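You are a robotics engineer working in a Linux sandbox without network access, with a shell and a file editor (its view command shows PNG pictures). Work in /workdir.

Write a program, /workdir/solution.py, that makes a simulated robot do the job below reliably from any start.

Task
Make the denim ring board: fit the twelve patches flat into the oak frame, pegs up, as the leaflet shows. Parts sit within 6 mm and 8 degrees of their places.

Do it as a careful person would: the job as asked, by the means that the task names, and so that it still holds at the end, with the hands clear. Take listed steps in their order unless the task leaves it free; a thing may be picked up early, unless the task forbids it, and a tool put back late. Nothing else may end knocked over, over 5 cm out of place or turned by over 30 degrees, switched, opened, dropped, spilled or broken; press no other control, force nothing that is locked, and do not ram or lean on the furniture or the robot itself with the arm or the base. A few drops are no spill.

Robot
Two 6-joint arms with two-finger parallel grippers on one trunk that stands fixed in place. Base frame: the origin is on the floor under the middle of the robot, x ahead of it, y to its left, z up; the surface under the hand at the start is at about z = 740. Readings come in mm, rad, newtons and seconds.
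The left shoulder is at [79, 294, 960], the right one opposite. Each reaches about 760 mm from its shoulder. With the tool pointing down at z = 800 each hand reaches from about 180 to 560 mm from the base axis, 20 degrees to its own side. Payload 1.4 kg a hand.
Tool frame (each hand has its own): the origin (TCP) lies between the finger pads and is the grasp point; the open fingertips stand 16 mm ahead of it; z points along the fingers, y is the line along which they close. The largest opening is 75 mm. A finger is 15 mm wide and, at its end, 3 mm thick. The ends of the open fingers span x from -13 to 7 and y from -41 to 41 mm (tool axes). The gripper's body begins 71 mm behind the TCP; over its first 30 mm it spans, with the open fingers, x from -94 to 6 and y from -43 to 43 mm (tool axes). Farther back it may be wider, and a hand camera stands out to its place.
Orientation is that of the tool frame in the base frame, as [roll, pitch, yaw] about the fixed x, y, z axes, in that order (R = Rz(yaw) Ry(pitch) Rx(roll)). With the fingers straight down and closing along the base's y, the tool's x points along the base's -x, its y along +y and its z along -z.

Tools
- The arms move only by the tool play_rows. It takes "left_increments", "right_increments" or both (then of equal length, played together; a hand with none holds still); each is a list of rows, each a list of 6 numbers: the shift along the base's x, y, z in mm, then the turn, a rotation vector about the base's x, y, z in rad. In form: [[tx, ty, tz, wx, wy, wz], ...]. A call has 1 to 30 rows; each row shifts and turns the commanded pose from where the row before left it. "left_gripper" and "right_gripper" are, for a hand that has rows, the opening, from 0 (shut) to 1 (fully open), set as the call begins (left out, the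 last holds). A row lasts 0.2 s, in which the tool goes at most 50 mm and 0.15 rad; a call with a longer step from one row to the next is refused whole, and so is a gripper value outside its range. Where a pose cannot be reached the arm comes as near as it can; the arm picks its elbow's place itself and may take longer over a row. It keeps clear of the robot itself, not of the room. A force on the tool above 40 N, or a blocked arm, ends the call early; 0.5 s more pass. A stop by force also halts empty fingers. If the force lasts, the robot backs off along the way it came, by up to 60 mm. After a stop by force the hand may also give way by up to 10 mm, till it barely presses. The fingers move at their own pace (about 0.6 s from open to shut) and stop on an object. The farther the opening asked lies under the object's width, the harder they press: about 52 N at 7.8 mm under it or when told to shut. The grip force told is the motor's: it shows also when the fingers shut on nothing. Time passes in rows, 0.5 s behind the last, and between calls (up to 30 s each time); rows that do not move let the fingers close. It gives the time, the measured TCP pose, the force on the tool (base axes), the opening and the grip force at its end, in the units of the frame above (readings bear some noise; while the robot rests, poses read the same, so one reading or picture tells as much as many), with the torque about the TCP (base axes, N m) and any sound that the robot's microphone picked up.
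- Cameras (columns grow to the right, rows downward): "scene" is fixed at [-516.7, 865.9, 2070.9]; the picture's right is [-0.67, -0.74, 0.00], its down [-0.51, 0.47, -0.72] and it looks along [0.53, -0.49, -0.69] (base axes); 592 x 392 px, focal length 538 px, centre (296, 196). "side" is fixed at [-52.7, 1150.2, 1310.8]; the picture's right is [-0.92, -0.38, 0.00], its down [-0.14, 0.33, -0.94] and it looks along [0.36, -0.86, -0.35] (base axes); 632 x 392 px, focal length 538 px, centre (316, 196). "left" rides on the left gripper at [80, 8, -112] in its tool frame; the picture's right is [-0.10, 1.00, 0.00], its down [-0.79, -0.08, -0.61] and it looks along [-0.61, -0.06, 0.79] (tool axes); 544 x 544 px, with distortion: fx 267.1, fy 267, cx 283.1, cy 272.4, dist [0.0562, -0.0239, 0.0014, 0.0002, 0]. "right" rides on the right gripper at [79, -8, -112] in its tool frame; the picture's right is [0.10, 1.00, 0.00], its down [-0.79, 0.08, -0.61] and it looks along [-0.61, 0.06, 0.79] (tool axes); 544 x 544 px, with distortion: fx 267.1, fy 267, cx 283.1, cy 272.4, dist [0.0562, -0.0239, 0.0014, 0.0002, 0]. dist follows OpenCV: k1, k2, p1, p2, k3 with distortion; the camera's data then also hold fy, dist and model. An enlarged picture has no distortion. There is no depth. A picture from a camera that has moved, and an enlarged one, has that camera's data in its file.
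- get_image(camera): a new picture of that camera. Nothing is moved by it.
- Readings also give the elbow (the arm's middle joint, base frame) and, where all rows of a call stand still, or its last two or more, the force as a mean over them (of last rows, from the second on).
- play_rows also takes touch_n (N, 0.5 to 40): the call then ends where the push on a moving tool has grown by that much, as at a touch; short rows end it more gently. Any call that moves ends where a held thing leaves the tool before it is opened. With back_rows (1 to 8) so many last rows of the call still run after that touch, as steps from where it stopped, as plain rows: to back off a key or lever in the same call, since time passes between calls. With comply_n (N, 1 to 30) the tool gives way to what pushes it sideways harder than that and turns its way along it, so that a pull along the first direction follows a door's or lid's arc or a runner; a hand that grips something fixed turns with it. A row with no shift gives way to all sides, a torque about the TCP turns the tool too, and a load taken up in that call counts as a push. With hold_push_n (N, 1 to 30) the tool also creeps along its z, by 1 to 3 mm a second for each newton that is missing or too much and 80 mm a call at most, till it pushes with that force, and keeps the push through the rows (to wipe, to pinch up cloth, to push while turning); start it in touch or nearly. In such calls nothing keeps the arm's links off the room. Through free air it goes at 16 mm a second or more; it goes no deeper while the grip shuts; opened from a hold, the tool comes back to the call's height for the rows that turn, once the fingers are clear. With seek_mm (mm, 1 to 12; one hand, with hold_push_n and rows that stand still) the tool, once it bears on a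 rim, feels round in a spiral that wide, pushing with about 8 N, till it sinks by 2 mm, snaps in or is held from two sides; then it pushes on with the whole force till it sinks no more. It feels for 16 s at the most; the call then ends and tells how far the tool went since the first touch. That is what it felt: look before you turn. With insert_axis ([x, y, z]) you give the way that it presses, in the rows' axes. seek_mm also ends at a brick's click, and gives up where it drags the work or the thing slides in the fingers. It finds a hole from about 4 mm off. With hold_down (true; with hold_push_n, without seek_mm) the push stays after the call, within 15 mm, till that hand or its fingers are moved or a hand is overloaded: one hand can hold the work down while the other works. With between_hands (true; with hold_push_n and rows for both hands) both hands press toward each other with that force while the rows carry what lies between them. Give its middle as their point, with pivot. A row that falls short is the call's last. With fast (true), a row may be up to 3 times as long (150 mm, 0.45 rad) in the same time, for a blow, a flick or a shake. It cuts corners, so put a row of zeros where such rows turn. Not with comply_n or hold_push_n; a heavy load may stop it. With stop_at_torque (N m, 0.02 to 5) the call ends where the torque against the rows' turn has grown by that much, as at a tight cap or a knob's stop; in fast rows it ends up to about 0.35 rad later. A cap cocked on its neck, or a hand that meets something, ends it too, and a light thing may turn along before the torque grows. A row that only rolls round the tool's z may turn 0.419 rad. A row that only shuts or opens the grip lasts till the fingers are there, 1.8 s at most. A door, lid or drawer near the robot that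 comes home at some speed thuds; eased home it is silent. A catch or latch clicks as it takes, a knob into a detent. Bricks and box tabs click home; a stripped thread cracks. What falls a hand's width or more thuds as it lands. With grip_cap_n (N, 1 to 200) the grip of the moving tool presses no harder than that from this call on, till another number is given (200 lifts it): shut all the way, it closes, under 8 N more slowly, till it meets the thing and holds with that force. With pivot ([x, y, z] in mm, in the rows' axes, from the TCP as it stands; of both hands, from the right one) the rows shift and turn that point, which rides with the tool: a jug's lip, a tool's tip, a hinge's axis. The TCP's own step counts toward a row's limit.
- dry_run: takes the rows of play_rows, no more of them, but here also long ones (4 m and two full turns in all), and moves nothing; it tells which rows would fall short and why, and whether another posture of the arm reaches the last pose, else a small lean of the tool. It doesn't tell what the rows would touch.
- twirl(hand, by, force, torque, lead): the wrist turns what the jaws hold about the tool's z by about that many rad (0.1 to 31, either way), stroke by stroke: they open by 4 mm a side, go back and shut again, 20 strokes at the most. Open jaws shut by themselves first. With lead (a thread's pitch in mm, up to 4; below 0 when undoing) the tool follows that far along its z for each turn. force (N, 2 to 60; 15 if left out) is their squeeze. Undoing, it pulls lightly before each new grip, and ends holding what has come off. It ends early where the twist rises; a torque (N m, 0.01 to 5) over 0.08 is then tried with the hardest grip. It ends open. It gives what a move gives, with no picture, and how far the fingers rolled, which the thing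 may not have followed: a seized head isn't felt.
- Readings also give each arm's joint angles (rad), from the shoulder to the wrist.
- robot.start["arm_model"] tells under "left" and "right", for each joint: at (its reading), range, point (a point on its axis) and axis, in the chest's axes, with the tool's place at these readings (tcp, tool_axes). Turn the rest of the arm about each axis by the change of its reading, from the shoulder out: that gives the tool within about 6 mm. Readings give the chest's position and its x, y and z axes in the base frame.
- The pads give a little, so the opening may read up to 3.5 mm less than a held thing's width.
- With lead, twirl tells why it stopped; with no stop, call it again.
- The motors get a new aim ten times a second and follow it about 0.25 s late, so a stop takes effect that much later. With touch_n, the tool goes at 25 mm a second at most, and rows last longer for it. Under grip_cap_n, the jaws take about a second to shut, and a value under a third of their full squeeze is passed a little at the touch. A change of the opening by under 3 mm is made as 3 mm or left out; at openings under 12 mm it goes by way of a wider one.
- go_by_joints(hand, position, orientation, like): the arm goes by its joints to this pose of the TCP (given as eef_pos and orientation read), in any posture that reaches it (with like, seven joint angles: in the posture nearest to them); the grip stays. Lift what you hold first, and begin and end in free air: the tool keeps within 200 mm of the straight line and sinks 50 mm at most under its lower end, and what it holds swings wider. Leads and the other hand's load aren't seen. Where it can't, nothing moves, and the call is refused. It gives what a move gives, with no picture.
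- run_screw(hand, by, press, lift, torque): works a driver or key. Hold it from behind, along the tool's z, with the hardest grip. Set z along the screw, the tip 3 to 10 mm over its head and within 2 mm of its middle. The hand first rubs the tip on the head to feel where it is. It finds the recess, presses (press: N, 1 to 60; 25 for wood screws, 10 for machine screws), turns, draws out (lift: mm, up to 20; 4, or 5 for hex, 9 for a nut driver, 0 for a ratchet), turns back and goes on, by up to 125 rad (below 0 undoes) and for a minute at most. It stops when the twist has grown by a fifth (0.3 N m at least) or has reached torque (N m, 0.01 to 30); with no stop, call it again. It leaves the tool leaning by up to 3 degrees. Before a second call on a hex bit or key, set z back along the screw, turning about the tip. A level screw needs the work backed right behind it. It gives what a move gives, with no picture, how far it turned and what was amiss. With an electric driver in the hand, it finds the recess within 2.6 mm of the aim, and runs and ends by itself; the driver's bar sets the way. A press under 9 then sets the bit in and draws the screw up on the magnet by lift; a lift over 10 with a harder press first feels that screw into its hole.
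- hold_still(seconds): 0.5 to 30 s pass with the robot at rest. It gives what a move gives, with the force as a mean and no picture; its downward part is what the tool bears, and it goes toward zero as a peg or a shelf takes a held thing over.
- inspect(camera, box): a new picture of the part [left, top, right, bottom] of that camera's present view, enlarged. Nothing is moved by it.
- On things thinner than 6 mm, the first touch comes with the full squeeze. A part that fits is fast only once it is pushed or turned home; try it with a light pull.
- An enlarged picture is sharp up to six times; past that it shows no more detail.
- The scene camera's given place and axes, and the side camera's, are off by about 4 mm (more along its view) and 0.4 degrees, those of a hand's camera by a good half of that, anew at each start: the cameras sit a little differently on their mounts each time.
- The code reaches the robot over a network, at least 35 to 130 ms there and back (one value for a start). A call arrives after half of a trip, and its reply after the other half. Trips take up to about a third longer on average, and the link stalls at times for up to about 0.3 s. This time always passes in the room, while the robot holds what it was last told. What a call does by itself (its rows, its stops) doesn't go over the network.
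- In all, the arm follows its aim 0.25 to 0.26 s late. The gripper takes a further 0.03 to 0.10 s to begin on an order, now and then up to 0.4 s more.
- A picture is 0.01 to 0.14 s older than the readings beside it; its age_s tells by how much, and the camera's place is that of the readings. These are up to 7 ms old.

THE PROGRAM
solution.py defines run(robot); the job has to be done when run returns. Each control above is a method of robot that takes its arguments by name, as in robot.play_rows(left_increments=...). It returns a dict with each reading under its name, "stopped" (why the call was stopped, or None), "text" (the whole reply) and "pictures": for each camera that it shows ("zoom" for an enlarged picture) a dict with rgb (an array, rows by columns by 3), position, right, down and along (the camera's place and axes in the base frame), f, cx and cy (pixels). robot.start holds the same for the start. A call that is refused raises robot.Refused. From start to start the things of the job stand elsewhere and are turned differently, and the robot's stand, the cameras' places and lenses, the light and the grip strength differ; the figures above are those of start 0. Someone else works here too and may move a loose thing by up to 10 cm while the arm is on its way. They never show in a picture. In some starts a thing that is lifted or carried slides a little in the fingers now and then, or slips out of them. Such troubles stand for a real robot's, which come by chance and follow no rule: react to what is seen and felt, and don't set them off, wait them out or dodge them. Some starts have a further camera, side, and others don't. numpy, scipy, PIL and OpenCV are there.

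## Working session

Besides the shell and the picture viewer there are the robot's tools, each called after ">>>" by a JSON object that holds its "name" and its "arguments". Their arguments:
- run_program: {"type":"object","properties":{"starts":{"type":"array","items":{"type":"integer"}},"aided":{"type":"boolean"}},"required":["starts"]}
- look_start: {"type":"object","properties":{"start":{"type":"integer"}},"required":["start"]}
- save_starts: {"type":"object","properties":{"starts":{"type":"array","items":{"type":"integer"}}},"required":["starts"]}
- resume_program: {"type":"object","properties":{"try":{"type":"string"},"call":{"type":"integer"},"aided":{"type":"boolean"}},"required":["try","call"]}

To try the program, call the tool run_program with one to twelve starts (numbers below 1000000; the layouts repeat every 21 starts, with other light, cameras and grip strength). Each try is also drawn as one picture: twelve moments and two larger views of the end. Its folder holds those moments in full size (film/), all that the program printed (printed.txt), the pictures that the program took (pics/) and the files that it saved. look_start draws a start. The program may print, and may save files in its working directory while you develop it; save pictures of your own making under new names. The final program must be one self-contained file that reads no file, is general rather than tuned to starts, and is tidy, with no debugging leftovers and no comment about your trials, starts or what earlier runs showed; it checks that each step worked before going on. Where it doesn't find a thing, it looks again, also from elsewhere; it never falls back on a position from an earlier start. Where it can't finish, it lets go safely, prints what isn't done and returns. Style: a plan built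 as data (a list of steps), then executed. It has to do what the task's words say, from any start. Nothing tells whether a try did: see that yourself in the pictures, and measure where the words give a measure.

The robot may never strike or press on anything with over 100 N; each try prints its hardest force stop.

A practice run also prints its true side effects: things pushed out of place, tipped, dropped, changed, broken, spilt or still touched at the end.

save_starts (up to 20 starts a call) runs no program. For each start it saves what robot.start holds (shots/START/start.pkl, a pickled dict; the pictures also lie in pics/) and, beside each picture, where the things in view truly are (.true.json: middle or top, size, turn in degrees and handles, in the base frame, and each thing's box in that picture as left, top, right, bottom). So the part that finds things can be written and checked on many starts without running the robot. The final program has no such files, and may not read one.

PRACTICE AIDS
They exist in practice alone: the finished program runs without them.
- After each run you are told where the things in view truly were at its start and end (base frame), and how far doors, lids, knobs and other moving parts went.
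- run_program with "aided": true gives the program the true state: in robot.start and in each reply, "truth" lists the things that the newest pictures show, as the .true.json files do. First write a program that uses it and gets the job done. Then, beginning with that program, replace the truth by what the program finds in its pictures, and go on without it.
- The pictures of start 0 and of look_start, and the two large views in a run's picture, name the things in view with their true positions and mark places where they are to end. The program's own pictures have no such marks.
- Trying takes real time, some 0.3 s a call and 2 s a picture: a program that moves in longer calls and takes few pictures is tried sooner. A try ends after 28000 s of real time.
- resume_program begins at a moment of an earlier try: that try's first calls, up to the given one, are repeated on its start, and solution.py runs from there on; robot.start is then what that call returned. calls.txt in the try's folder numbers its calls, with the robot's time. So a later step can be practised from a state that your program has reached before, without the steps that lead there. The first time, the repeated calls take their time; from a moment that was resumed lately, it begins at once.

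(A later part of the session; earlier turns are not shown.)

```bash
cd /workdir; cat dev/src/10_head.py dev/src/20_kin.py
```

```text
"""Make the denim ring board: fit twelve pegged patches into the oak frame, row by row.

The hand cameras find the frame and the patches by fitting their outlines; the same fits
calibrate each arm.  A patch is taken by its peg, set down beside its place and slid home.
Lengths are in mm, angles in rad, poses are 4 x 4 matrices in the base frame.
"""
import itertools
from collections import namedtuple

import cv2
import numpy as np
from scipy.ndimage import gaussian_filter1d
from scipy.optimize import linear_sum_assignment
from scipy.spatial.transform import Rotation

DEG = np.pi / 180
HANDS = {"left": 1, "right": -1}
UP = np.array([0.0, 0.0, 1.0])
ANGLES = np.arange(72) * 5 * DEG
FAN = np.c_[np.cos(ANGLES), np.sin(ANGLES)]
MAX_OPENING = 75.0
TABLE = 740.0

# The board as the leaflet draws it from above: x to the right, y away from the maker,
# z up from the table.  Rows are listed in the leaflet's order, each from right to left.
FRAME_OUT = (132.0, 104.0)
FRAME_IN = (116.9, 88.85)
RIM, FLOOR = 18.0, 9.0
THICK, PEG_TOP, PEG_RADIUS = 9.0, 37.0, 7.0
SEAM = 1.0
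LEAFLET = [
    [("grey", [(76.3, 25.1), (116.4, 21.9), (116.4, 88.5), (58.3, 88.5)]),
     ("cream", [(-3.8, 31.6), (76.3, 25.1), (58.3, 88.5), (12.3, 88.5)]),
     ("dark", [(-48.4, 35.1), (-3.8, 31.6), (12.3, 88.5), (-64.4, 88.5)]),
     ("pale", [(-116.4, 40.6), (-48.4, 35.1), (-64.4, 88.5), (-116.4, 88.5)])],
    [("pale", [(38.5, -30.7), (116.4, -23.7), (116.4, 21.9), (56.6, 26.7)]),
     ("dark", [(-8.1, -34.9), (38.5, -30.7), (56.6, 26.7), (-24.2, 33.2)]),
     ("cream", [(-78.2, -41.1), (-8.1, -34.9), (-24.2, 33.2), (-62.2, 36.2)]),
     ("grey", [(-116.4, -44.6), (-78.2, -41.1), (-62.2, 36.2), (-116.4, 40.6)])],
    [("cream", [(74.4, -88.5), (116.4, -88.5), (116.4, -23.7), (58.3, -28.9)]),
     ("grey", [(2.1, -88.5), (74.4, -88.5), (58.3, -28.9), (16.1, -32.7)]),
     ("pale", [(-45.9, -88.5), (2.1, -88.5), (16.1, -32.7), (-62.1, -39.7)]),
     ("dark", [(-116.4, -88.5), (-45.9, -88.5), (-62.1, -39.7), (-116.4, -44.6)])],
]


# ---------------------------------------------------------------- geometry

def turn(vector):
    return cv2.Rodrigues(np.array(vector, float))[0]


def turn_vector(R):
    return Rotation.from_matrix(R).as_rotvec()


def pose(position=(0, 0, 0), R=None):
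    T = np.eye(4)
    T[:3, 3] = position
    if R is not None:
        T[:3, :3] = R
    return T


def flat_pose(x, y, z, yaw=0.0):
    return pose((x, y, z), turn((0, 0, yaw)))


def twist(six):
    """The pose for a small shift and turn; untwist is its inverse."""
    return pose(six[:3], turn(six[3:]))


def untwist(T):
    return np.r_[T[:3, 3], turn_vector(T[:3, :3])]


def inverse(T):
    return pose(-T[:3, :3].T @ T[:3, 3], T[:3, :3].T)


def apply(T, points):
    return np.asarray(points, float) @ T[:3, :3].T + T[:3, 3]


def shifted(T, by):
    return pose(T[:3, 3] + by, T[:3, :3])


def twist_map(T):
    """Carries a twist given in the axes of T's source over to those of its target."""
    R, A = T[:3, :3], np.zeros((6, 6))
    A[:3, :3] = A[3:, 3:] = R
    A[:3, 3:] = np.cross(T[:3, 3], R.T).T
    return A


def yaw_of(T):
    return np.arctan2(T[1, 0] - T[0, 1], T[0, 0] + T[1, 1])


def lean_of(T):
    return np.arccos(np.clip(T[2, 2], -1, 1))


def wrap(angle):
    return (angle + np.pi) % (2 * np.pi) - np.pi


def dot(a, b):
    return (a * b).sum(-1)


def unit(v):
    return v / np.maximum(np.linalg.norm(v, axis=-1, keepdims=True), 1e-9)


def at_height(points, z):
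    return np.c_[points, np.full(len(points), float(z))]


def prism(polygon, low, high):
    return np.r_[at_height(polygon, low), at_height(polygon, high)]


def rectangle(half):
    return np.array([(-1, -1), (1, -1), (1, 1), (-1, 1)]) * np.array(half, float)


def outward(polygon):
    """Outward normals of the sides of an anticlockwise polygon."""
    along = unit(np.roll(polygon, -1, 0) - polygon)
    return np.c_[along[:, 1], -along[:, 0]]


def grown(polygon, by):
    n = outward(polygon)
    before = np.roll(n, 1, 0)
    return polygon + by * (n + before) / (1 + (n * before).sum(1))[:, None]


def centroid(polygon):
    m = cv2.moments(np.float32(polygon))
    return np.array([m["m10"], m["m01"]]) / m["m00"]


class Patch:
    """One patch.  Its own origin lies under its peg, its axes are those of the board."""

    def __init__(self, row, column, colour, cell):
        cell = np.array(cell)
        self.row, self.column, self.colour = row, column, colour
        self.name = f"{colour} patch {column + 1} of row {row + 1}"
        self.home = centroid(cell)
        self.outline = grown(cell, -SEAM / 2) - self.home
        self.pose = None
        self.fitted = False

    def corners(self, T, z=0.0):
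        return apply(T, at_height(self.outline, z))


def leaflet_patches():
    return [Patch(r, c, *entry) for r, row in enumerate(LEAFLET) for c, entry in enumerate(row)]


# ---------------------------------------------------------------- the arms' build

SHOULDER_OUT, UPPER_ARM, FOREARM, WRIST, ELBOW_BEND = 20.0, 264.0, 252.3, 73.9, 0.24
TCP_FROM_WRIST = np.array([44.0, 0.0, 166.3])
TURNING = [0, 1, 3, 4, 5, 6]
LINK_KG = (1.5, 1.0, 0.85, 0.8)

Sighting = namedtuple("Sighting", "hand tool read")


def tool_turn(heading, tilt):
    """Fingers down, closing level; the camera trails the heading and the tips lean along it."""
    return turn((0, 0, heading)) @ turn((0, -tilt, 0)) @ np.diag([-1.0, 1.0, -1.0])


class Linkage:
    """Nominal kinematics of one arm."""

    def __init__(self, hand, start):
        model = start["arm_model"][hand]
        self.side = HANDS[hand]
        self.base = np.array(start["chest position"]) + [*model["point"][0][:2], 0]
        self.low, self.high = np.array(model["range"])[TURNING].T

    def chain(self, q):
        """The joints' points and axes, and the tool's pose, at joint angles q."""
        s = self.side
        plane = turn((0, 0, -s * q[0]))
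        pitches = (q[1], q[1] + q[2] - ELBOW_BEND, q[1] + q[2] + q[3])
        links = [plane @ [np.sin(a), 0, np.cos(a)] * length
                 for a, length in zip(pitches, (UPPER_ARM, FOREARM, WRIST))]
        points = self.base + np.cumsum([np.zeros(3), SHOULDER_OUT * plane[:, 0], *links, np.zeros(3)], 0)
        wrist = plane @ turn((0, pitches[2], 0))
        R = wrist @ turn((-s * (q[4] - np.pi / 2), 0, 0)) @ turn((0, 0, -s * q[5]))
        axes = np.array([-s * UP, *[plane[:, 1]] * 3, -s * wrist[:, 0], -s * R[:, 2]])
        return points, axes, pose(points[5] + R @ TCP_FROM_WRIST, R)

    def solve(self, T):
        """Joint angles for one or many tool poses, and by how much the arm could stretch farther."""
        R, z = T[..., :3, :3], T[..., :3, 2]
        w = T[..., :3, 3] - R @ TCP_FROM_WRIST - self.base
        swing = np.arctan2(w[..., 1], w[..., 0])
        out = np.stack([np.cos(swing), np.sin(swing), 0 * swing], -1)
        pitch = np.arctan2(dot(z, out), z[..., 2]) % (2 * np.pi)
        r, h = dot(w, out) - SHOULDER_OUT - WRIST * np.sin(pitch), w[..., 2] - WRIST * np.cos(pitch)
        span = np.hypot(r, h)
        bend = np.arccos(np.clip((span ** 2 - UPPER_ARM ** 2 - FOREARM ** 2) / (2 * UPPER_ARM * FOREARM), -1, 1))
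        lift = np.arctan2(r, h) - np.arctan2(FOREARM * np.sin(bend), UPPER_ARM + FOREARM * np.cos(bend))
        x = np.cos(pitch)[..., None] * out - np.sin(pitch)[..., None] * UP
        sideways = np.arcsin(np.clip(z[..., 1] * out[..., 0] - z[..., 0] * out[..., 1], -1, 1))
        roll = np.arctan2(dot(R[..., 0], np.cross(z, x)), dot(R[..., 0], x))
        q = [-self.side * swing, lift, bend + ELBOW_BEND, pitch - lift - bend - ELBOW_BEND,
             np.pi / 2 + self.side * sideways, -self.side * roll]
        return np.stack(q, -1), UPPER_ARM + FOREARM - span

    def gravity(self, points, axes, T):
        """Rough torque of the links' weight on each joint, in N m."""
        centres = ((points[1] + points[2]) / 2, (points[2] + points[3]) / 2, points[4], apply(T, (-40, 0, -100)))
        torque = np.zeros(6)
        for last, centre, kg in zip((1, 2, 3, 5), centres, LINK_KG):
            moment = np.cross(centre - points[:last + 1], -9.81e-3 * kg * UP)
            torque[:last + 1] += (moment * axes[:last + 1]).sum(1)
        return torque


class Calibration:
    """What the readings get wrong, estimated from all sightings of the frame.

    Its state: the frame's x, y, the table's z and the frame's yaw; then for each arm six
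    joint offsets, the sag of four joints under their load, the camera's seat and the arm's.
    """

    ARM_SPREAD = np.r_[np.array([0.5, 0.7, 0.6, 3.5, 2.5, 3, 0.03, 0.08, 0.4, 0.6]) * DEG,
                       [2.5] * 3, [0.3 * DEG] * 3, 13, 7, 6, 0.4 * DEG, 0.9 * DEG, 0.2 * DEG]
    PLAY = np.array([0.12, 0.1, 0.1, 0.2, 0.2, 0.2]) * DEG
    NOISE = np.diag([0.3] * 3 + [0.05 * DEG] * 3) ** 2

    def __init__(self, linkages):
        self.linkages, self.sightings = linkages, []
        self.guess = np.r_[0, 0, TABLE, 0, np.zeros(44)]
        self.spread = np.r_[60, 60, 1, 8 * DEG, self.ARM_SPREAD, self.ARM_SPREAD]
        self.state, self.cov = self.guess.copy(), np.diag(self.spread ** 2)

    def begin(self, frame):
        self.guess[:4] = self.state[:4] = *frame[:3, 3], yaw_of(frame)

    def fix_frame(self):
        """From here on the frame is the datum, and sightings only correct the arms."""
        self.guess[:4], self.spread[:4] = self.state[:4], (0.01, 0.01, 0.01, 1e-4)

    @property
    def frame(self):
        return flat_pose(*self.state[:4])

    @property
    def table(self):
        return self.state[2]

    @staticmethod
    def part(hand):
        return slice(4, 26) if hand == "left" else slice(26, 48)

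    def seat(self, hand):
        base = pose(self.linkages[hand].base)
        return base @ twist(self.state[self.part(hand)][16:]) @ inverse(base)

    def bent(self, hand, q):
        """The joints' points and axes, the tool's pose and the joints' loads at readings q."""
        linkage, own = self.linkages[hand], self.state[self.part(hand)]
        load = linkage.gravity(*linkage.chain(q))[1:5]
        return *linkage.chain(q + own[:6] + np.r_[0, own[6:10] * load, 0]), load

    def real(self, hand, read):
        """Where the tool really is when it reads so."""
        q, _ = self.linkages[hand].solve(read)
        return self.seat(hand) @ self.bent(hand, q)[2] @ inverse(self.linkages[hand].chain(q)[2]) @ read

    def to_read(self, hand, real):
        """What the tool reads when it really is there."""
        read = real
        for _ in range(4):
            read = real @ inverse(self.real(hand, read)) @ read
        return read

    def room(self, hand, real):
        """Stretch left (mm) and the least distance to a joint's stop (rad) at one or many tool poses."""
        linkage = self.linkages[hand]
        q, slack = linkage.solve(inverse(self.seat(hand)) @ real)
        q = q - self.state[self.part(hand)][:6]
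        return slack, np.minimum(q - linkage.low, linkage.high - q)[..., [0, 1, 3, 4, 5]].min(-1)

    def mount(self, view):
        """The camera's pose in the tool's axes."""
        return inverse(view.tool) @ view.read @ twist(self.state[self.part(view.hand)][10:16])

    def camera(self, view):
        return self.real(view.hand, view.tool) @ self.mount(view)

    def sensitivity(self, view, on_frame):
        """How a thing's pose in the camera moves with the state, and with the joints' play."""
        linkage = self.linkages[view.hand]
        points, axes, _, load = self.bent(view.hand, linkage.solve(view.tool)[0])
        back = inverse(self.camera(view))
        joints = -twist_map(back @ self.seat(view.hand)) @ np.c_[np.cross(points, axes), axes].T
        J = np.zeros((6, len(self.state)))
        J[:, self.part(view.hand)] = np.c_[joints, joints[:, 1:5] * load, -np.eye(6),
                                           -twist_map(back @ pose(linkage.base))]
        J[:, :4] = twist_map(back @ pose(self.state[:3]))[:, [0, 1, 2, 5]] * [on_frame, on_frame, 1, on_frame]
        return J, (joints * self.PLAY ** 2) @ joints.T

    def doubt(self, view, on_frame):
        """Covariance of a thing's pose in the camera, if its pose on the table or frame is known."""
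        J, play = self.sensitivity(view, on_frame)
        return J @ self.cov @ J.T + play + self.NOISE

    def learn(self, view, seen, cov):
        """Take in the frame's pose as seen in a view.  Sightings that disagree count less."""
        self.sightings.append((Sighting(view.hand, view.tool, view.read), seen, cov))
        for _ in range(3 if len(self.sightings) < 14 else 1):
            normal = np.diag(self.spread ** -2.0)
            pull = normal @ (self.guess - self.state)
            for index, (past, seen, cov) in enumerate(self.sightings):
                J, play = self.sensitivity(past, True)
                miss = untwist(seen @ inverse(self.frame) @ self.camera(past))
                weight = np.linalg.inv(cov + play + self.NOISE)
                if index < len(self.sightings) - 1:
                    weight /= 1 + miss @ weight @ miss / 30
                normal += J.T @ weight @ J
                pull += J.T @ weight @ miss
            self.cov = np.linalg.inv(normal)
            self.state = self.state + self.cov @ pull
```

```bash
cd /workdir; cat dev/src/30_vision.py dev/src/32_find.py
```

```text
# ---------------------------------------------------------------- seeing

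FINGER = [(4, -1, 17), (4, 4, 17), (-9, -1, 17), (-9, 4, 17), (7, -1, 0), (7, 8, 0),
          (0, -1, -64), (0, 29, -64), (-65, -1, -64), (-65, 29, -64)]
PALM = list(itertools.product((-94, 0), (-52, 52), (-64, -95)))

Edges = namedtuple("Edges", "points along inside")
Fit = namedtuple("Fit", "pose step cov share count")


def camera_pose(picture):
    axes = np.array([picture["right"], picture["down"], picture["along"]]).T
    return pose(picture["position"], Rotation.from_matrix(axes).as_matrix())


class View:
    """A hand camera's picture, with the readings that go with it."""

    def __init__(self, picture, hand, tool, opening):
        self.hand, self.tool = hand, tool
        self.rgb = picture["rgb"].astype(np.float32)
        self.lens = np.array([[picture["f"], 0, picture["cx"] - 0.5],
                              [0, picture.get("fy", picture["f"]), picture["cy"] - 0.5], [0, 0, 1]])
        self.dist = np.array(picture.get("dist", np.zeros(5)), float)
        self.read = camera_pose(picture)
        self.blind = np.zeros(self.rgb.shape[:2], np.uint8)
        to_camera = inverse(self.read) @ tool
        for side in (1, -1):
            self.hide(self.blind, apply(to_camera, (np.array(FINGER) + [0, opening / 2, 0]) * [1, side, 1]), 5)
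        self.hide(self.blind, apply(to_camera, PALM), 5)

    def pixels(self, points):
        x, y = (points[..., k] / np.maximum(points[..., 2], 1.0) for k in (0, 1))
        k1, k2, p1, p2, k3 = self.dist
        r = np.minimum(x * x + y * y, 2.2)
        bulge = 1 + r * (k1 + r * (k2 + r * k3))
        bent = np.stack([x * bulge + 2 * p1 * x * y + p2 * (r + 2 * x * x),
                         y * bulge + p1 * (r + 2 * y * y) + 2 * p2 * x * y], -1)
        return np.clip(bent * self.lens[[0, 1], [0, 1]] + self.lens[:2, 2], -5e3, 5e3)

    def slopes(self, pixels):
        return cv2.undistortPoints(np.float64(pixels).reshape(-1, 1, 2), self.lens, self.dist)[:, 0]

    def on_plane(self, pixels, camera, z):
        """Where these pixels lie on the level plane at height z; far off for those that miss it."""
        rays = at_height(self.slopes(pixels), 1) @ camera[:3, :3].T
        return camera[:2, 3] + rays[:, :2] * ((z - camera[2, 3]) / np.minimum(rays[:, 2], -1e-3))[:, None]

    def hide(self, mask, points, margin):
        """Mark the picture of a convex body, given in the camera's axes, in a mask."""
        points = points[points[:, 2] > 10]
        if len(points) > 2:
            hull = cv2.convexHull(np.int32(np.round(self.pixels(points))))
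            cv2.fillConvexPoly(mask, hull, 1)
            cv2.polylines(mask, [hull], True, 1, 2 * margin - 1)

    def clear(self, points, mask=None, border=5):
        """Which of these points, given in the camera's axes, can be seen."""
        mask = self.blind if mask is None else mask
        u, v = np.round(self.pixels(points)).astype(int).T
        h, w = mask.shape
        inside = (points[:, 2] > 25) & (u >= border) & (v >= border) & (u < w - border) & (v < h - border)
        return inside & (mask[np.clip(v, 0, h - 1), np.clip(u, 0, w - 1)] == 0)

    def cut(self, pixels):
        """Which of these pixels lie at the picture's border or next to the gripper."""
        mask = np.pad(self.blind[1:-1, 1:-1], 1, constant_values=1)
        return cv2.dilate(mask, np.ones((5, 5), np.uint8))[pixels[:, 1], pixels[:, 0]] > 0

    def sample(self, pixels):
        grid = np.float32(pixels).reshape(len(pixels), -1, 2)
        colours = cv2.remap(self.rgb, grid, None, cv2.INTER_LINEAR, borderMode=cv2.BORDER_REPLICATE)
        return colours.reshape(*np.shape(pixels)[:-1], 3)


def outline_edges(polygon, z, spacing, trim, reach):
    """Samples along a level face's outline.  Each has a point of the face `reach` to its left."""
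    points, along = [], []
    for a, b in zip(polygon, np.roll(polygon, -1, 0)):
        length = np.linalg.norm(b - a)
        for s in np.linspace(trim, length - trim, max(2, int(length / spacing))):
            points.append(a + (b - a) * s / length)
            along.append((b - a) / length)
    points, along = at_height(points, z), at_height(along, 0)
    return Edges(points, along, points + reach * np.cross(UP, along))


FRAME_EDGES = Edges(*map(np.concatenate, zip(outline_edges(rectangle(FRAME_OUT), RIM, 4, 5, 7),
                                             outline_edges(rectangle(FRAME_IN)[::-1], RIM, 4, 4, 7))))
FRAME_BODY = prism(rectangle(FRAME_OUT), 0, RIM)
PEG_BODY = prism(PEG_RADIUS * FAN[::9], THICK, PEG_TOP)


def patch_edges(patch):
    edges = outline_edges(patch.outline, THICK, 2.0, 3.5, 0)
    middle = np.array([0, 0, THICK])
    return edges._replace(inside=middle + 0.7 * (edges.points - middle))


def trace(view, T, edges, span, mask):
    """Search across each edge for where its face's colour ends.

    Returns the samples that can be seen, the pixels found, the search lines and the contrasts.
    """
    seen = view.clear(apply(T, edges.points), mask) & view.clear(apply(T, edges.inside), mask, 2)
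    points = edges.points[seen]
    if not len(points):
        return points, np.zeros((0, 2)), np.zeros((0, 2)), np.zeros(0)
    centre = view.pixels(apply(T, points))
    along = unit(view.pixels(apply(T, points + 0.5 * edges.along[seen])) - centre)
    across = np.c_[-along[:, 1], along[:, 0]]
    beside = along[:, None] * np.arange(-2.0, 2.1)[:, None]
    steps = np.arange(-span - 3, span + 3.1, 0.5)
    strip = view.sample(centre[:, None, None] + across[:, None, None] * steps[:, None, None] + beside[:, None]).mean(2)
    own = view.sample(view.pixels(apply(T, edges.inside[seen]))[:, None] + beside).mean(1)
    change = np.linalg.norm(strip - own[:, None], axis=2) / (np.linalg.norm(own, axis=1)[:, None] + 40)
    slope = 2 * gaussian_filter1d(change, max(1.6, span / 2), axis=1, order=1, mode="nearest")
    # The first step away from the face counts most.
    worth = slope * np.exp(-0.5 * (steps / span) ** 2 - change / 0.5)
    peak = np.zeros_like(slope, bool)
    peak[:, 5:-5] = (slope[:, 5:-5] >= slope[:, 4:-6]) & (slope[:, 5:-5] > slope[:, 6:-4])
    best = np.where(peak, worth, -1)[:, 1:-1].argmax(1) + 1
    rows = np.arange(len(points))
    a, b, c = (slope[rows, best + k] for k in (-1, 0, 1))
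    offset = steps[best] + 0.5 * np.clip(0.5 * (a - c) / np.minimum(a - 2 * b + c, -1e-9), -1, 1)
    return points, centre + across * offset[:, None], across, b * peak[rows, best]


def fit_edges(view, edges, expected, prior, spans, mask=None, begin=None):
    """The pose in the camera at which the edges meet the picture, given a Gaussian prior on it."""
    T, stiffness = expected if begin is None else begin, np.linalg.inv(prior)
    normal = stiffness
    for span in spans:
        points, found, across, contrast = trace(view, T, edges, span, mask)
        if len(points) < 12:
            return Fit(expected, np.zeros(6), prior, 0.0, 0)
        for scale in (span, span / 2, span / 4):
            seen = apply(T, points)
            miss = ((view.pixels(seen) - found) * across).sum(1)
            pull = np.stack([((view.pixels(seen + 0.01 * e) - found) * across).sum(1) - miss
                             for e in np.eye(3)], 1) / 0.01
            J = np.c_[pull, np.cross(seen, pull)]
            weight = np.clip(contrast / 0.03, 0, 1) / (1 + (miss / max(scale, 0.6)) ** 2) ** 2
            weight /= max(0.8, span / 4) ** 2
            normal = J.T @ (J * weight[:, None]) + stiffness
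            T = twist(-np.linalg.solve(normal, J.T @ (weight * miss) + stiffness @ untwist(T @ inverse(expected)))) @ T
    miss = ((view.pixels(apply(T, points)) - found) * across).sum(1)
    good = (abs(miss) < 0.8) & (contrast > 0.012)
    return Fit(T, untwist(T @ inverse(expected)), np.linalg.inv(normal), good.mean(), int(good.sum()))


def best_fit(view, edges, expected, prior, spans, mask=None, enough=0.9, tries=8):
    """fit_edges, begun again from other poses within the prior until one fits well."""
    root, dice, best = np.linalg.cholesky(prior), np.random.default_rng(0), None
    for attempt in range(tries):
        begin = twist(root @ dice.normal(size=6)) @ expected if attempt else expected
        fit = fit_edges(view, edges, expected, prior, spans, mask, begin)
        if best is None or fit.count * fit.share > best.count * best.share:
            best = fit
        if best.share >= enough:
            break
    return best


def materials(view):
    """Masks of the cloth, the oak and the bare table in a picture, told apart by hue."""
    r, g, b = cv2.split(cv2.GaussianBlur(view.rgb, (0, 0), 0.8) + 4)
    hue, tint = (r - g) / np.maximum(r - b, 1), (r - b) / r
    seen = view.blind == 0
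    yellow = seen & (tint > 0.3) & (hue > 0.1) & (hue < 0.34)
    table_hue, table_tint = (np.median(hue[yellow]), np.median(tint[yellow])) if yellow.sum() > 5000 else (0.23, 0.5)
    warm = seen & (tint > 0.6 * table_tint)
    return seen & ~warm, warm & (hue > table_hue + 0.11), warm & (hue <= table_hue + 0.11)


def blobs(mask, least):
    """Outlines of the regions of a mask that cover at least so many pixels."""
    mask = cv2.morphologyEx(np.uint8(mask), cv2.MORPH_OPEN, np.ones((3, 3), np.uint8))
    outlines = cv2.findContours(mask, cv2.RETR_EXTERNAL, cv2.CHAIN_APPROX_NONE)[0]
    return [outline[:, 0] for outline in outlines if cv2.contourArea(outline) >= least]


def fit_silhouette(view, outline, body, expected, prior, begin):
    """The pose in the camera at which a convex body fills an outline."""
    points = view.slopes(outline[~view.cut(outline)][::3])
    T, stiffness = begin, np.linalg.inv(prior)

    def outside(T):
        seen = apply(T, body)
        hull = cv2.convexHull(np.float32(seen[:, :2] / np.maximum(seen[:, 2:], 20)))[:, 0]
        return ((points[:, None] - hull) * outward(hull)).sum(2).max(1) * view.lens[0, 0]

    nudges = np.diag([0.1] * 3 + [0.0005] * 3)
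    for scale in (30, 20, 12, 8, 5, 3, 2, 2):
        miss = outside(T)
        J = np.stack([(outside(twist(nudge) @ T) - miss) / nudge.max() for nudge in nudges], 1)
        weight = 1 / (scale ** 2 + miss ** 2)
        pull = J.T @ (weight * miss) + stiffness @ untwist(T @ inverse(expected))
        T = twist(-np.linalg.solve(J.T @ (J * weight[:, None]) + stiffness, pull)) @ T
    return T, np.mean(abs(outside(T)) < 2)


def frame_outlines(view, camera):
    """Oak regions of about the frame's size: each one's outline and the frame's rough pose."""
    for outline in blobs(materials(view)[1], 2500):
        points = np.float32(view.on_plane(outline, camera, TABLE + 0.75 * RIM))
        middle, size, angle = cv2.minAreaRect(points)
        yaw = angle * DEG + (np.pi / 2 if size[0] < size[1] else 0)
        fullness = cv2.contourArea(points) / (4 * FRAME_OUT[0] * FRAME_OUT[1])
        if 0.6 < fullness < 1.6 and max(size) < 360 and view.cut(outline).mean() < 0.25 and middle[0] < 850:
            # The board's y points away from the robot.
            yield outline, flat_pose(*middle, TABLE, yaw % np.pi - np.pi)


def fit_frame(view, calibration, mask=None, search=False):
    """Fit the frame in a view and, if that works, learn from it.  Gives its pose in the camera."""
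    camera, prior = calibration.camera(view), calibration.doubt(view, True)
    expected = inverse(camera) @ calibration.frame
    fits = [fit_edges(view, FRAME_EDGES, expected, prior, spans, mask) for spans in ((6, 4, 2, 2), (3, 2, 2))]
    for outline, rough in frame_outlines(view, camera) if search else ():
        begin, _ = fit_silhouette(view, outline, FRAME_BODY, expected, prior, inverse(camera) @ rough)
        fits.append(fit_edges(view, FRAME_EDGES, expected, prior, (3, 2, 2), mask, begin))
    fit = max(fits, key=lambda fit: fit.share * fit.count)
    if fit.share < (0.8 if search else 0.6) or fit.count < (150 if search else 40):
        return None
    calibration.learn(view, fit.pose, np.linalg.inv(np.linalg.inv(fit.cov) - 0.999 * np.linalg.inv(prior)))
    return fit


# Each cloth's brightness and blueness beside the table's, as logarithms.
CLOTHS = {"cream": (0.18, 0.53), "grey": (-0.42, 0.71), "pale": (-0.03, 0.99), "dark": (-0.83, 1.2)}

Blob = namedtuple("Blob", "middle breadth colour grain")


def breadth(points):
    """How far a shape reaches in each direction of the fan, from its own middle; and that middle."""
    reach = (points @ FAN.T).max(0)
    middle = 2 * reach @ FAN / len(FAN)
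    return reach - FAN @ middle, middle


def cloth_blobs(view, camera, calibration):
    """Patch-sized pieces of cloth that lie whole in a view, outside the frame."""
    cloth, _, table = materials(view)
    taken = np.zeros(cloth.shape, np.uint8)
    for corner in rectangle(FRAME_OUT):
        block = corner + rectangle((23, 23)) - 8 * np.sign(corner)
        view.hide(taken, apply(inverse(camera) @ calibration.frame, prism(block, 0, RIM)), 1)
    for outline in blobs(cloth & (taken == 0), 120):
        points = view.on_plane(outline, camera, calibration.table + THICK)
        reach, middle = breadth(points)
        height, distance = camera[2, 3] - calibration.table, np.linalg.norm(middle - camera[:2, 3])
        if not 24 < reach.mean() < 48 or view.cut(outline).mean() > 0.04 or height < 0.36 * distance:
            continue
        inside = cv2.fillPoly(np.zeros_like(taken), [outline], 1)
        face = (cv2.erode(inside, np.ones((3, 3), np.uint8)) > 0) & cloth
        around = (cv2.dilate(inside, np.ones((25, 25), np.uint8)) > cv2.dilate(inside, np.ones((9, 9), np.uint8))) & table
        if face.sum() > 30 and around.sum() > 300:
            r, g, b = np.log((np.median(view.rgb[face], 0) + 4) / (np.median(view.rgb[around], 0) + 4))
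            yield Blob(middle, reach, np.array([g, b - r]), (height ** 2 + distance ** 2) / height / view.lens[0, 0])


def resemblance(blob, patch, table):
    """How unlike a patch a blob is, and the patch's pose if it is that one."""
    reach, middle = breadth(patch.outline)
    miss = np.array([blob.breadth - np.roll(reach, k) for k in range(len(FAN))])
    shape = miss.var(1) + 0.3 * miss.mean(1) ** 2
    best = shape.argmin()
    colour = (((blob.colour - CLOTHS[patch.colour]) / (0.1, 0.1)) ** 2).sum()
    T = flat_pose(*blob.middle, table, ANGLES[best]) @ flat_pose(*-middle, 0)
    return shape[best] / (0.5 + (0.4 * blob.grain) ** 2) + colour, T


def spread_about(T, shift, rise, yaw, lean):
    """Covariance, in the camera's axes, of a patch at pose T that may lie off by so much."""
    A = twist_map(T)
    return (A * np.array([shift, shift, rise, lean, lean, yaw]) ** 2) @ A.T


def fit_patch(view, patch, expected, prior, mask, spans=(5, 3, 2, 2), tries=8):
    """The patch's pose in the camera, or None if its outline isn't there."""
    mask = mask.copy()
    view.hide(mask, apply(expected, PEG_BODY), 3)
    fit = best_fit(view, patch_edges(patch), expected, prior, spans, mask, 0.93, tries)
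    return fit if fit.share > 0.72 and fit.count > 25 else None
```

```bash
cd /workdir; cat dev/src/40_arm.py dev/src/50_plan.py
```

```text
# ---------------------------------------------------------------- moving

def heading_of(T):
    return np.arctan2(-T[0, 1], T[1, 1])


def between(A, B, step):
    """Poses from A to B, a row apart.  The heading never passes the way back to the robot."""
    a, b = heading_of(A), heading_of(B)
    lean = turn((0, 0, -a)) @ A[:3, :3]
    rest = turn_vector(turn((0, 0, -b)) @ B[:3, :3] @ lean.T)
    way = B[:3, 3] - A[:3, 3]
    rows = max(1, int(np.ceil(max(np.linalg.norm(way) / step, np.hypot(b - a, np.linalg.norm(rest)) / 0.12))))
    return [pose(A[:3, 3] + s * way, turn((0, 0, a + s * (b - a))) @ turn(s * rest) @ lean)
            for s in np.arange(1, rows + 1) / rows]


def offset(A, B):
    """The shift and the turn, both in the base's axes, that take pose A to pose B."""
    return np.r_[B[:3, 3] - A[:3, 3], turn_vector(B[:3, :3] @ A[:3, :3].T)]


def moved(T, six):
    return pose(T[:3, 3] + six[:3], turn(six[3:]) @ T[:3, :3])


class Arm:
    """One arm and its camera.  Poses handed in and out are real ones, not readings."""

    def __init__(self, robot, hand, calibration):
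        self.robot, self.hand, self.calibration = robot, hand, calibration
        self.side, self.linkage = HANDS[hand], calibration.linkages[hand]
        self.note(robot.start)
        self.command = self.read
        self.mount = inverse(self.read) @ camera_pose(robot.start["pictures"][hand])

    def note(self, reply):
        angles = reply[f"{self.hand}_orientation"]
        self.read = pose(reply[f"{self.hand}_eef_pos"], Rotation.from_euler("xyz", angles).as_matrix())
        self.opening = reply[f"{self.hand}_grip_width"]

    @property
    def pose(self):
        return self.calibration.real(self.hand, self.read)

    def play(self, commands, opening=None, **options):
        """Send one row for each commanded pose.  Tells whether all of them ran."""
        if opening is not None:
            options[f"{self.hand}_gripper"] = opening / MAX_OPENING
        for first in range(0, len(commands), 30):
            chunk = commands[first:first + 30]
            rows = [offset(a, b).tolist() for a, b in zip([self.command] + chunk, chunk)]
            reply = self.robot.play_rows(**{f"{self.hand}_increments": rows}, **options)
            self.note(reply)
            self.command = self.read if reply["stopped"] else chunk[-1]
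            if reply["stopped"]:
                return False
        return True

    def follow(self, legs, **options):
        """Play straight legs, each a commanded pose and the step (mm a row) at which to go there."""
        commands = [self.command]
        for goal, step in legs:
            commands += between(commands[-1], goal, step)
        return self.play(commands[1:], **options)

    def move(self, *waypoints, step=35.0, **options):
        return self.follow([(self.calibration.to_read(self.hand, T), step) for T in waypoints], **options)

    def nudge(self, *shifts, step=1.5):
        """Go slowly through these shifts of the present command."""
        return self.follow([(shifted(self.command, by), step) for by in shifts])

    def correct(self, miss):
        """Take up a measured miss.  Coming in from above and one side, friction holds back alike each time."""
        goal = moved(self.command, miss)
        return self.follow([(shifted(goal, (0, 4, 11)), 10), (shifted(goal, (0, 0, 6)), 1.5), (goal, 1.5)])

    def settle(self, target, tolerance):
        """Go on toward a pose till the readings say that the tool is there."""
        for _ in range(4):
            miss = offset(self.pose, target)
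            if abs(miss[:3]).max() < tolerance:
                break
            if abs(miss[:3]).max() > 20 or not self.follow([(moved(self.command, 0.8 * miss), 2.0)]):
                return False
        return True

    def grip(self, opening):
        self.play([self.command], opening)

    @property
    def holds(self):
        return abs(self.opening - 2 * PEG_RADIUS) < 5

    def look(self):
        picture = self.robot.get_image(camera=self.hand)["pictures"][self.hand]
        return View(picture, self.hand, camera_pose(picture) @ inverse(self.mount), self.opening)


# ---------------------------------------------------------------- choosing grasps

HEADINGS = wrap(ANGLES)
TILTS = np.r_[5:45:5, 43:68:3] * DEG
STEEPEST_IN_FRAME = 44 * DEG
CARRY = 62.0
OPEN = 38.0
HAND_POINTS = np.array([(x, side * y, z) for side in (1, -1) for x, y, z in [
    (3, 23, 14), (-9, 23, 14), (7, 27, -5), (-22, 30, -18), (4, 36, -35), (4, 50, -66), (-94, 52, -66),
    (4, 52, -100), (4, 17, -66), (-94, 17, -66), (-45, 52, -66)]])
CAMERA_POINT, CAMERA_RADIUS = np.array([80.0, 0, -112]), 17.0

Carry = namedtuple("Carry", "cost hand heading tilt goal")


def grasp_pose(heading, tilt):
    """The tool at the peg of a patch that lies at the origin.  A flat hand pinches it at the very tips."""
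    flat = np.clip((tilt - 45 * DEG) / (12 * DEG), 0, 1)
    R = tool_turn(heading, tilt)
    return pose((28 + 4 * flat) * UP - R @ (-2.5 + flat, 0, 4 + 6 * flat), R)


GRASPS = np.array([[grasp_pose(heading, tilt) for tilt in TILTS] for heading in HEADINGS])


class Ground:
    """A top view of the table: where it was seen bare, and how high things stand on it."""

    CELL, CORNER, SHAPE = 4.0, np.array([0.0, -900.0]), (450, 275)

    def __init__(self):
        self.bare = np.zeros(self.SHAPE, np.uint8)
        rows, columns = np.indices(self.SHAPE)
        self.places = self.CORNER + self.CELL * np.stack([columns, rows], -1)

    def cells(self, points):
        return np.int32(np.round((np.asarray(points)[..., :2] - self.CORNER) / self.CELL))

    def at(self, raster, points):
        cells = self.cells(points)
        return raster[np.clip(cells[..., 1], 0, self.SHAPE[0] - 1), np.clip(cells[..., 0], 0, self.SHAPE[1] - 1)]

    def note(self, view, camera, table):
        other = cv2.morphologyEx(np.uint8(~materials(view)[2]), cv2.MORPH_CLOSE, np.ones((9, 9), np.uint8))
        points = apply(inverse(camera), at_height(self.places.reshape(-1, 2), table))
        near = np.linalg.norm(points, axis=1) < 3 * (camera[2, 3] - table)
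        self.bare |= (view.clear(points, other) & near).reshape(self.SHAPE)

    def clear_round(self, place, radius):
        """Count a known thing's surroundings as bare: the thing itself is drawn where it lies."""
        cv2.circle(self.bare, self.cells(place).tolist(), int(radius / self.CELL), 1, -1)

    def heights(self, frame, patches):
        """Over the table.  What was never seen bare rises away from the robot, as the leaflet does."""
        known = cv2.fillPoly(self.bare.copy(), [self.cells(apply(frame, at_height(rectangle(FRAME_OUT) * 1.22, 0)))], 1)
        strange = cv2.morphologyEx(1 - known, cv2.MORPH_OPEN, np.ones((5, 5), np.uint8))
        strange = cv2.morphologyEx(strange, cv2.MORPH_CLOSE, np.ones((19, 19), np.uint8))
        column = np.arange(self.SHAPE[1])
        depth = self.CELL * (column - np.maximum.accumulate(np.where(strange, 0, column), 1))
        heights = np.float32(strange * np.where(self.places[..., 0] > 400, np.minimum(30 + 1.3 * depth, 280), 30))
        bodies = [(apply(frame, at_height(rectangle(FRAME_OUT) + 12 * rectangle((1, 1)), 0)), RIM)]
        for patch in patches:
            rise = patch.pose[2, 3] - frame[2, 3]
            bodies += [(patch.corners(patch.pose), rise + THICK), (apply(patch.pose, PEG_BODY[:8]), rise + PEG_TOP)]
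        for outline, top in bodies:
            heights = np.maximum(heights, cv2.fillPoly(np.zeros_like(heights), [self.cells(outline)], float(top)))
        return heights

    def widened(self, heights, by):
        size = 2 * round(by / self.CELL) + 1
        return cv2.dilate(heights, cv2.getStructuringElement(cv2.MORPH_ELLIPSE, (size, size)))


class Planner:
    """Picks hand, heading and tilt for a carry, with the table as it is but for some patches."""

    def __init__(self, calibration, ground, patches):
        self.calibration, self.ground = calibration, ground
        self.heights = ground.heights(calibration.frame, patches)
        self.round_hand, self.round_camera = ground.widened(self.heights, 8), ground.widened(self.heights, 28)

    def clearance(self, tools):
        """How far the hand, and its camera, stay above things at one or many tool poses."""
        points = tools[..., None, :3, 3] + HAND_POINTS @ np.swapaxes(tools[..., :3, :3], -1, -2)
        camera = tools[..., :3, 3] + tools[..., :3, :3] @ CAMERA_POINT
        hand = (points[..., 2] - self.ground.at(self.round_hand, points)).min(-1)
        camera = camera[..., 2] - CAMERA_RADIUS - self.ground.at(self.round_camera, camera)
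        return hand - self.calibration.table, camera - self.calibration.table

    def costs(self, hand, place, steepest=np.inf):
        """How awkward it is to hold a patch at this place, for each heading and tilt."""
        low, high = GRASPS.copy(), GRASPS.copy()
        low[..., :3, 3] += place
        high[..., :3, 3] += (*place[:2], self.calibration.table + CARRY)
        slack, margin = np.minimum(self.calibration.room(hand, low), self.calibration.room(hand, high))
        above, camera = self.clearance(low)
        way = place - self.calibration.linkages[hand].base
        aside = wrap(HEADINGS - np.arctan2(way[1], way[0]))[:, None]
        cost = (((TILTS - 15 * DEG) / (22 * DEG)) ** 2 + (aside / (80 * DEG)) ** 2 + 4 * np.exp(-slack / 7)
                + 4 * np.exp(-margin / 0.1) + 3 * np.exp(-np.maximum(camera, -5) / 6))
        fine = (slack > 5) & (margin > 0.07) & (above > 2) & (camera > -4) & (TILTS < steepest)
        return np.where(fine, cost, np.inf)

    def direct(self, patch, goal):
        """The best carry straight into the frame."""
        steps = round(wrap(yaw_of(goal) - yaw_of(patch.pose)) / ANGLES[1])
        carries = []
        for hand in HANDS:
            ends = self.costs(hand, patch.pose[:3, 3]), self.costs(hand, goal[:3, 3], STEEPEST_IN_FRAME)
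            total = ends[0] + np.roll(ends[1], -steps, 0)
            heading, tilt = np.unravel_index(total.argmin(), total.shape)
            carries.append(Carry(total.min(), hand, HEADINGS[heading], TILTS[tilt], goal))
        return min(carries, key=lambda carry: carry.cost)

    def staged(self, patch, goal, away_from=None):
        """The best carry to a free spot from which the patch can go into the frame; the cost is of both."""
        free = self.ground.widened(self.heights, 60) == 0
        spots = self.ground.places[::10, ::10][free[::10, ::10]]
        spots = spots[(spots[:, 0] > 240) & (spots[:, 0] < 620) & (abs(spots[:, 1]) < 560)]
        if away_from is not None:
            spots = spots[np.linalg.norm(spots - away_from[:2], axis=1) > 240]
        rolls = (np.arange(len(ANGLES))[:, None] + np.arange(len(ANGLES))) % len(ANGLES)
        steps = round(wrap(yaw_of(goal) - yaw_of(patch.pose)) / ANGLES[1])
        starts = {hand: self.costs(hand, patch.pose[:3, 3]) for hand in HANDS}
        ends = {hand: self.costs(hand, goal[:3, 3], STEEPEST_IN_FRAME)[rolls] for hand in HANDS}
        best = Carry(np.inf, None, 0, 0, None)
        for spot in at_height(spots, self.calibration.table):
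            there = {hand: self.costs(hand, spot) for hand in HANDS}
            onward = np.min([(there[hand] + ends[hand]).min((1, 2)) for hand in HANDS], 0)
            onward = onward[(steps - np.arange(len(ANGLES))) % len(ANGLES)]
            onward += (np.linalg.norm(spot - patch.pose[:3, 3]) + np.linalg.norm(spot - goal[:3, 3])) / 600
            for hand in HANDS:
                total = starts[hand] + there[hand][rolls] + onward[:, None, None]
                by, heading, tilt = np.unravel_index(total.argmin(), total.shape)
                if total.min() < best.cost:
                    lying = flat_pose(*spot, yaw_of(patch.pose) + ANGLES[by])
                    best = Carry(total.min(), hand, HEADINGS[heading], TILTS[tilt], lying)
        return best

    def carry(self, patch, goal):
        direct = self.direct(patch, goal)
        return direct if direct.cost < 6 else min(direct, self.staged(patch, goal), key=lambda carry: carry.cost)

    def vantage(self, hand, point, aside, distance, least_tilt=10):
        """A tool pose from which the point is seen above the fingers, or None."""
        way = point - self.calibration.linkages[hand].base
        for tilt in np.arange(least_tilt, 52, 3) * DEG:
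            R = tool_turn(np.arctan2(way[1], way[0]) + aside, tilt)
            T = pose(point - R @ (CAMERA_POINT + distance * np.array([-0.3, 0, 0.954])), R)
            slack, margin = self.calibration.room(hand, T)
            if slack > 8 and margin > 0.08 and min(self.clearance(T)) > 35:
                return T
        return None


def gaps(outlines, walls):
    """The gap from each of many outlines to each wall, a convex polygon; below zero they overlap."""
    normals, found = outward(outlines[0]), []
    for wall in walls:
        own = (wall @ normals.T).min(0) - dot(outlines, normals)
        other = (outlines @ outward(wall).T).min(1) - dot(wall, outward(wall))
        found.append(np.maximum(own.max(1), other.max(1)))
    return np.array(found).T


def way_in(patch, neighbours):
    """Where, on the board, to lower a patch with room all round, and where to slide it from there."""
    x, y = FRAME_IN
    rim = [rectangle((20, 200)) + (side * (x + 20), 0) for side in (1, -1)]
    rim += [rectangle((200, 20)) + (0, side * (y + 20)) for side in (1, -1)]
    shifts = np.array(list(itertools.product(np.arange(-7, 7.1, 0.2), repeat=2)))
    gap = gaps(patch.outline + patch.home + shifts[:, None], rim + neighbours).min(1)
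    off = np.linalg.norm(shifts, axis=1)
    entry = shifts[(np.minimum(gap, 3.2) - 0.02 * off).argmax()]
    # Packed toward the far right corner, the patches leave all the slack to the last of a row.
    packed = shifts @ (1, 1) - 50 * np.maximum(min(0, gap.max()) - gap, 0) - 10 * np.maximum(off - 4, 0)
    return patch.home + entry, patch.home + shifts[packed.argmax()]
```

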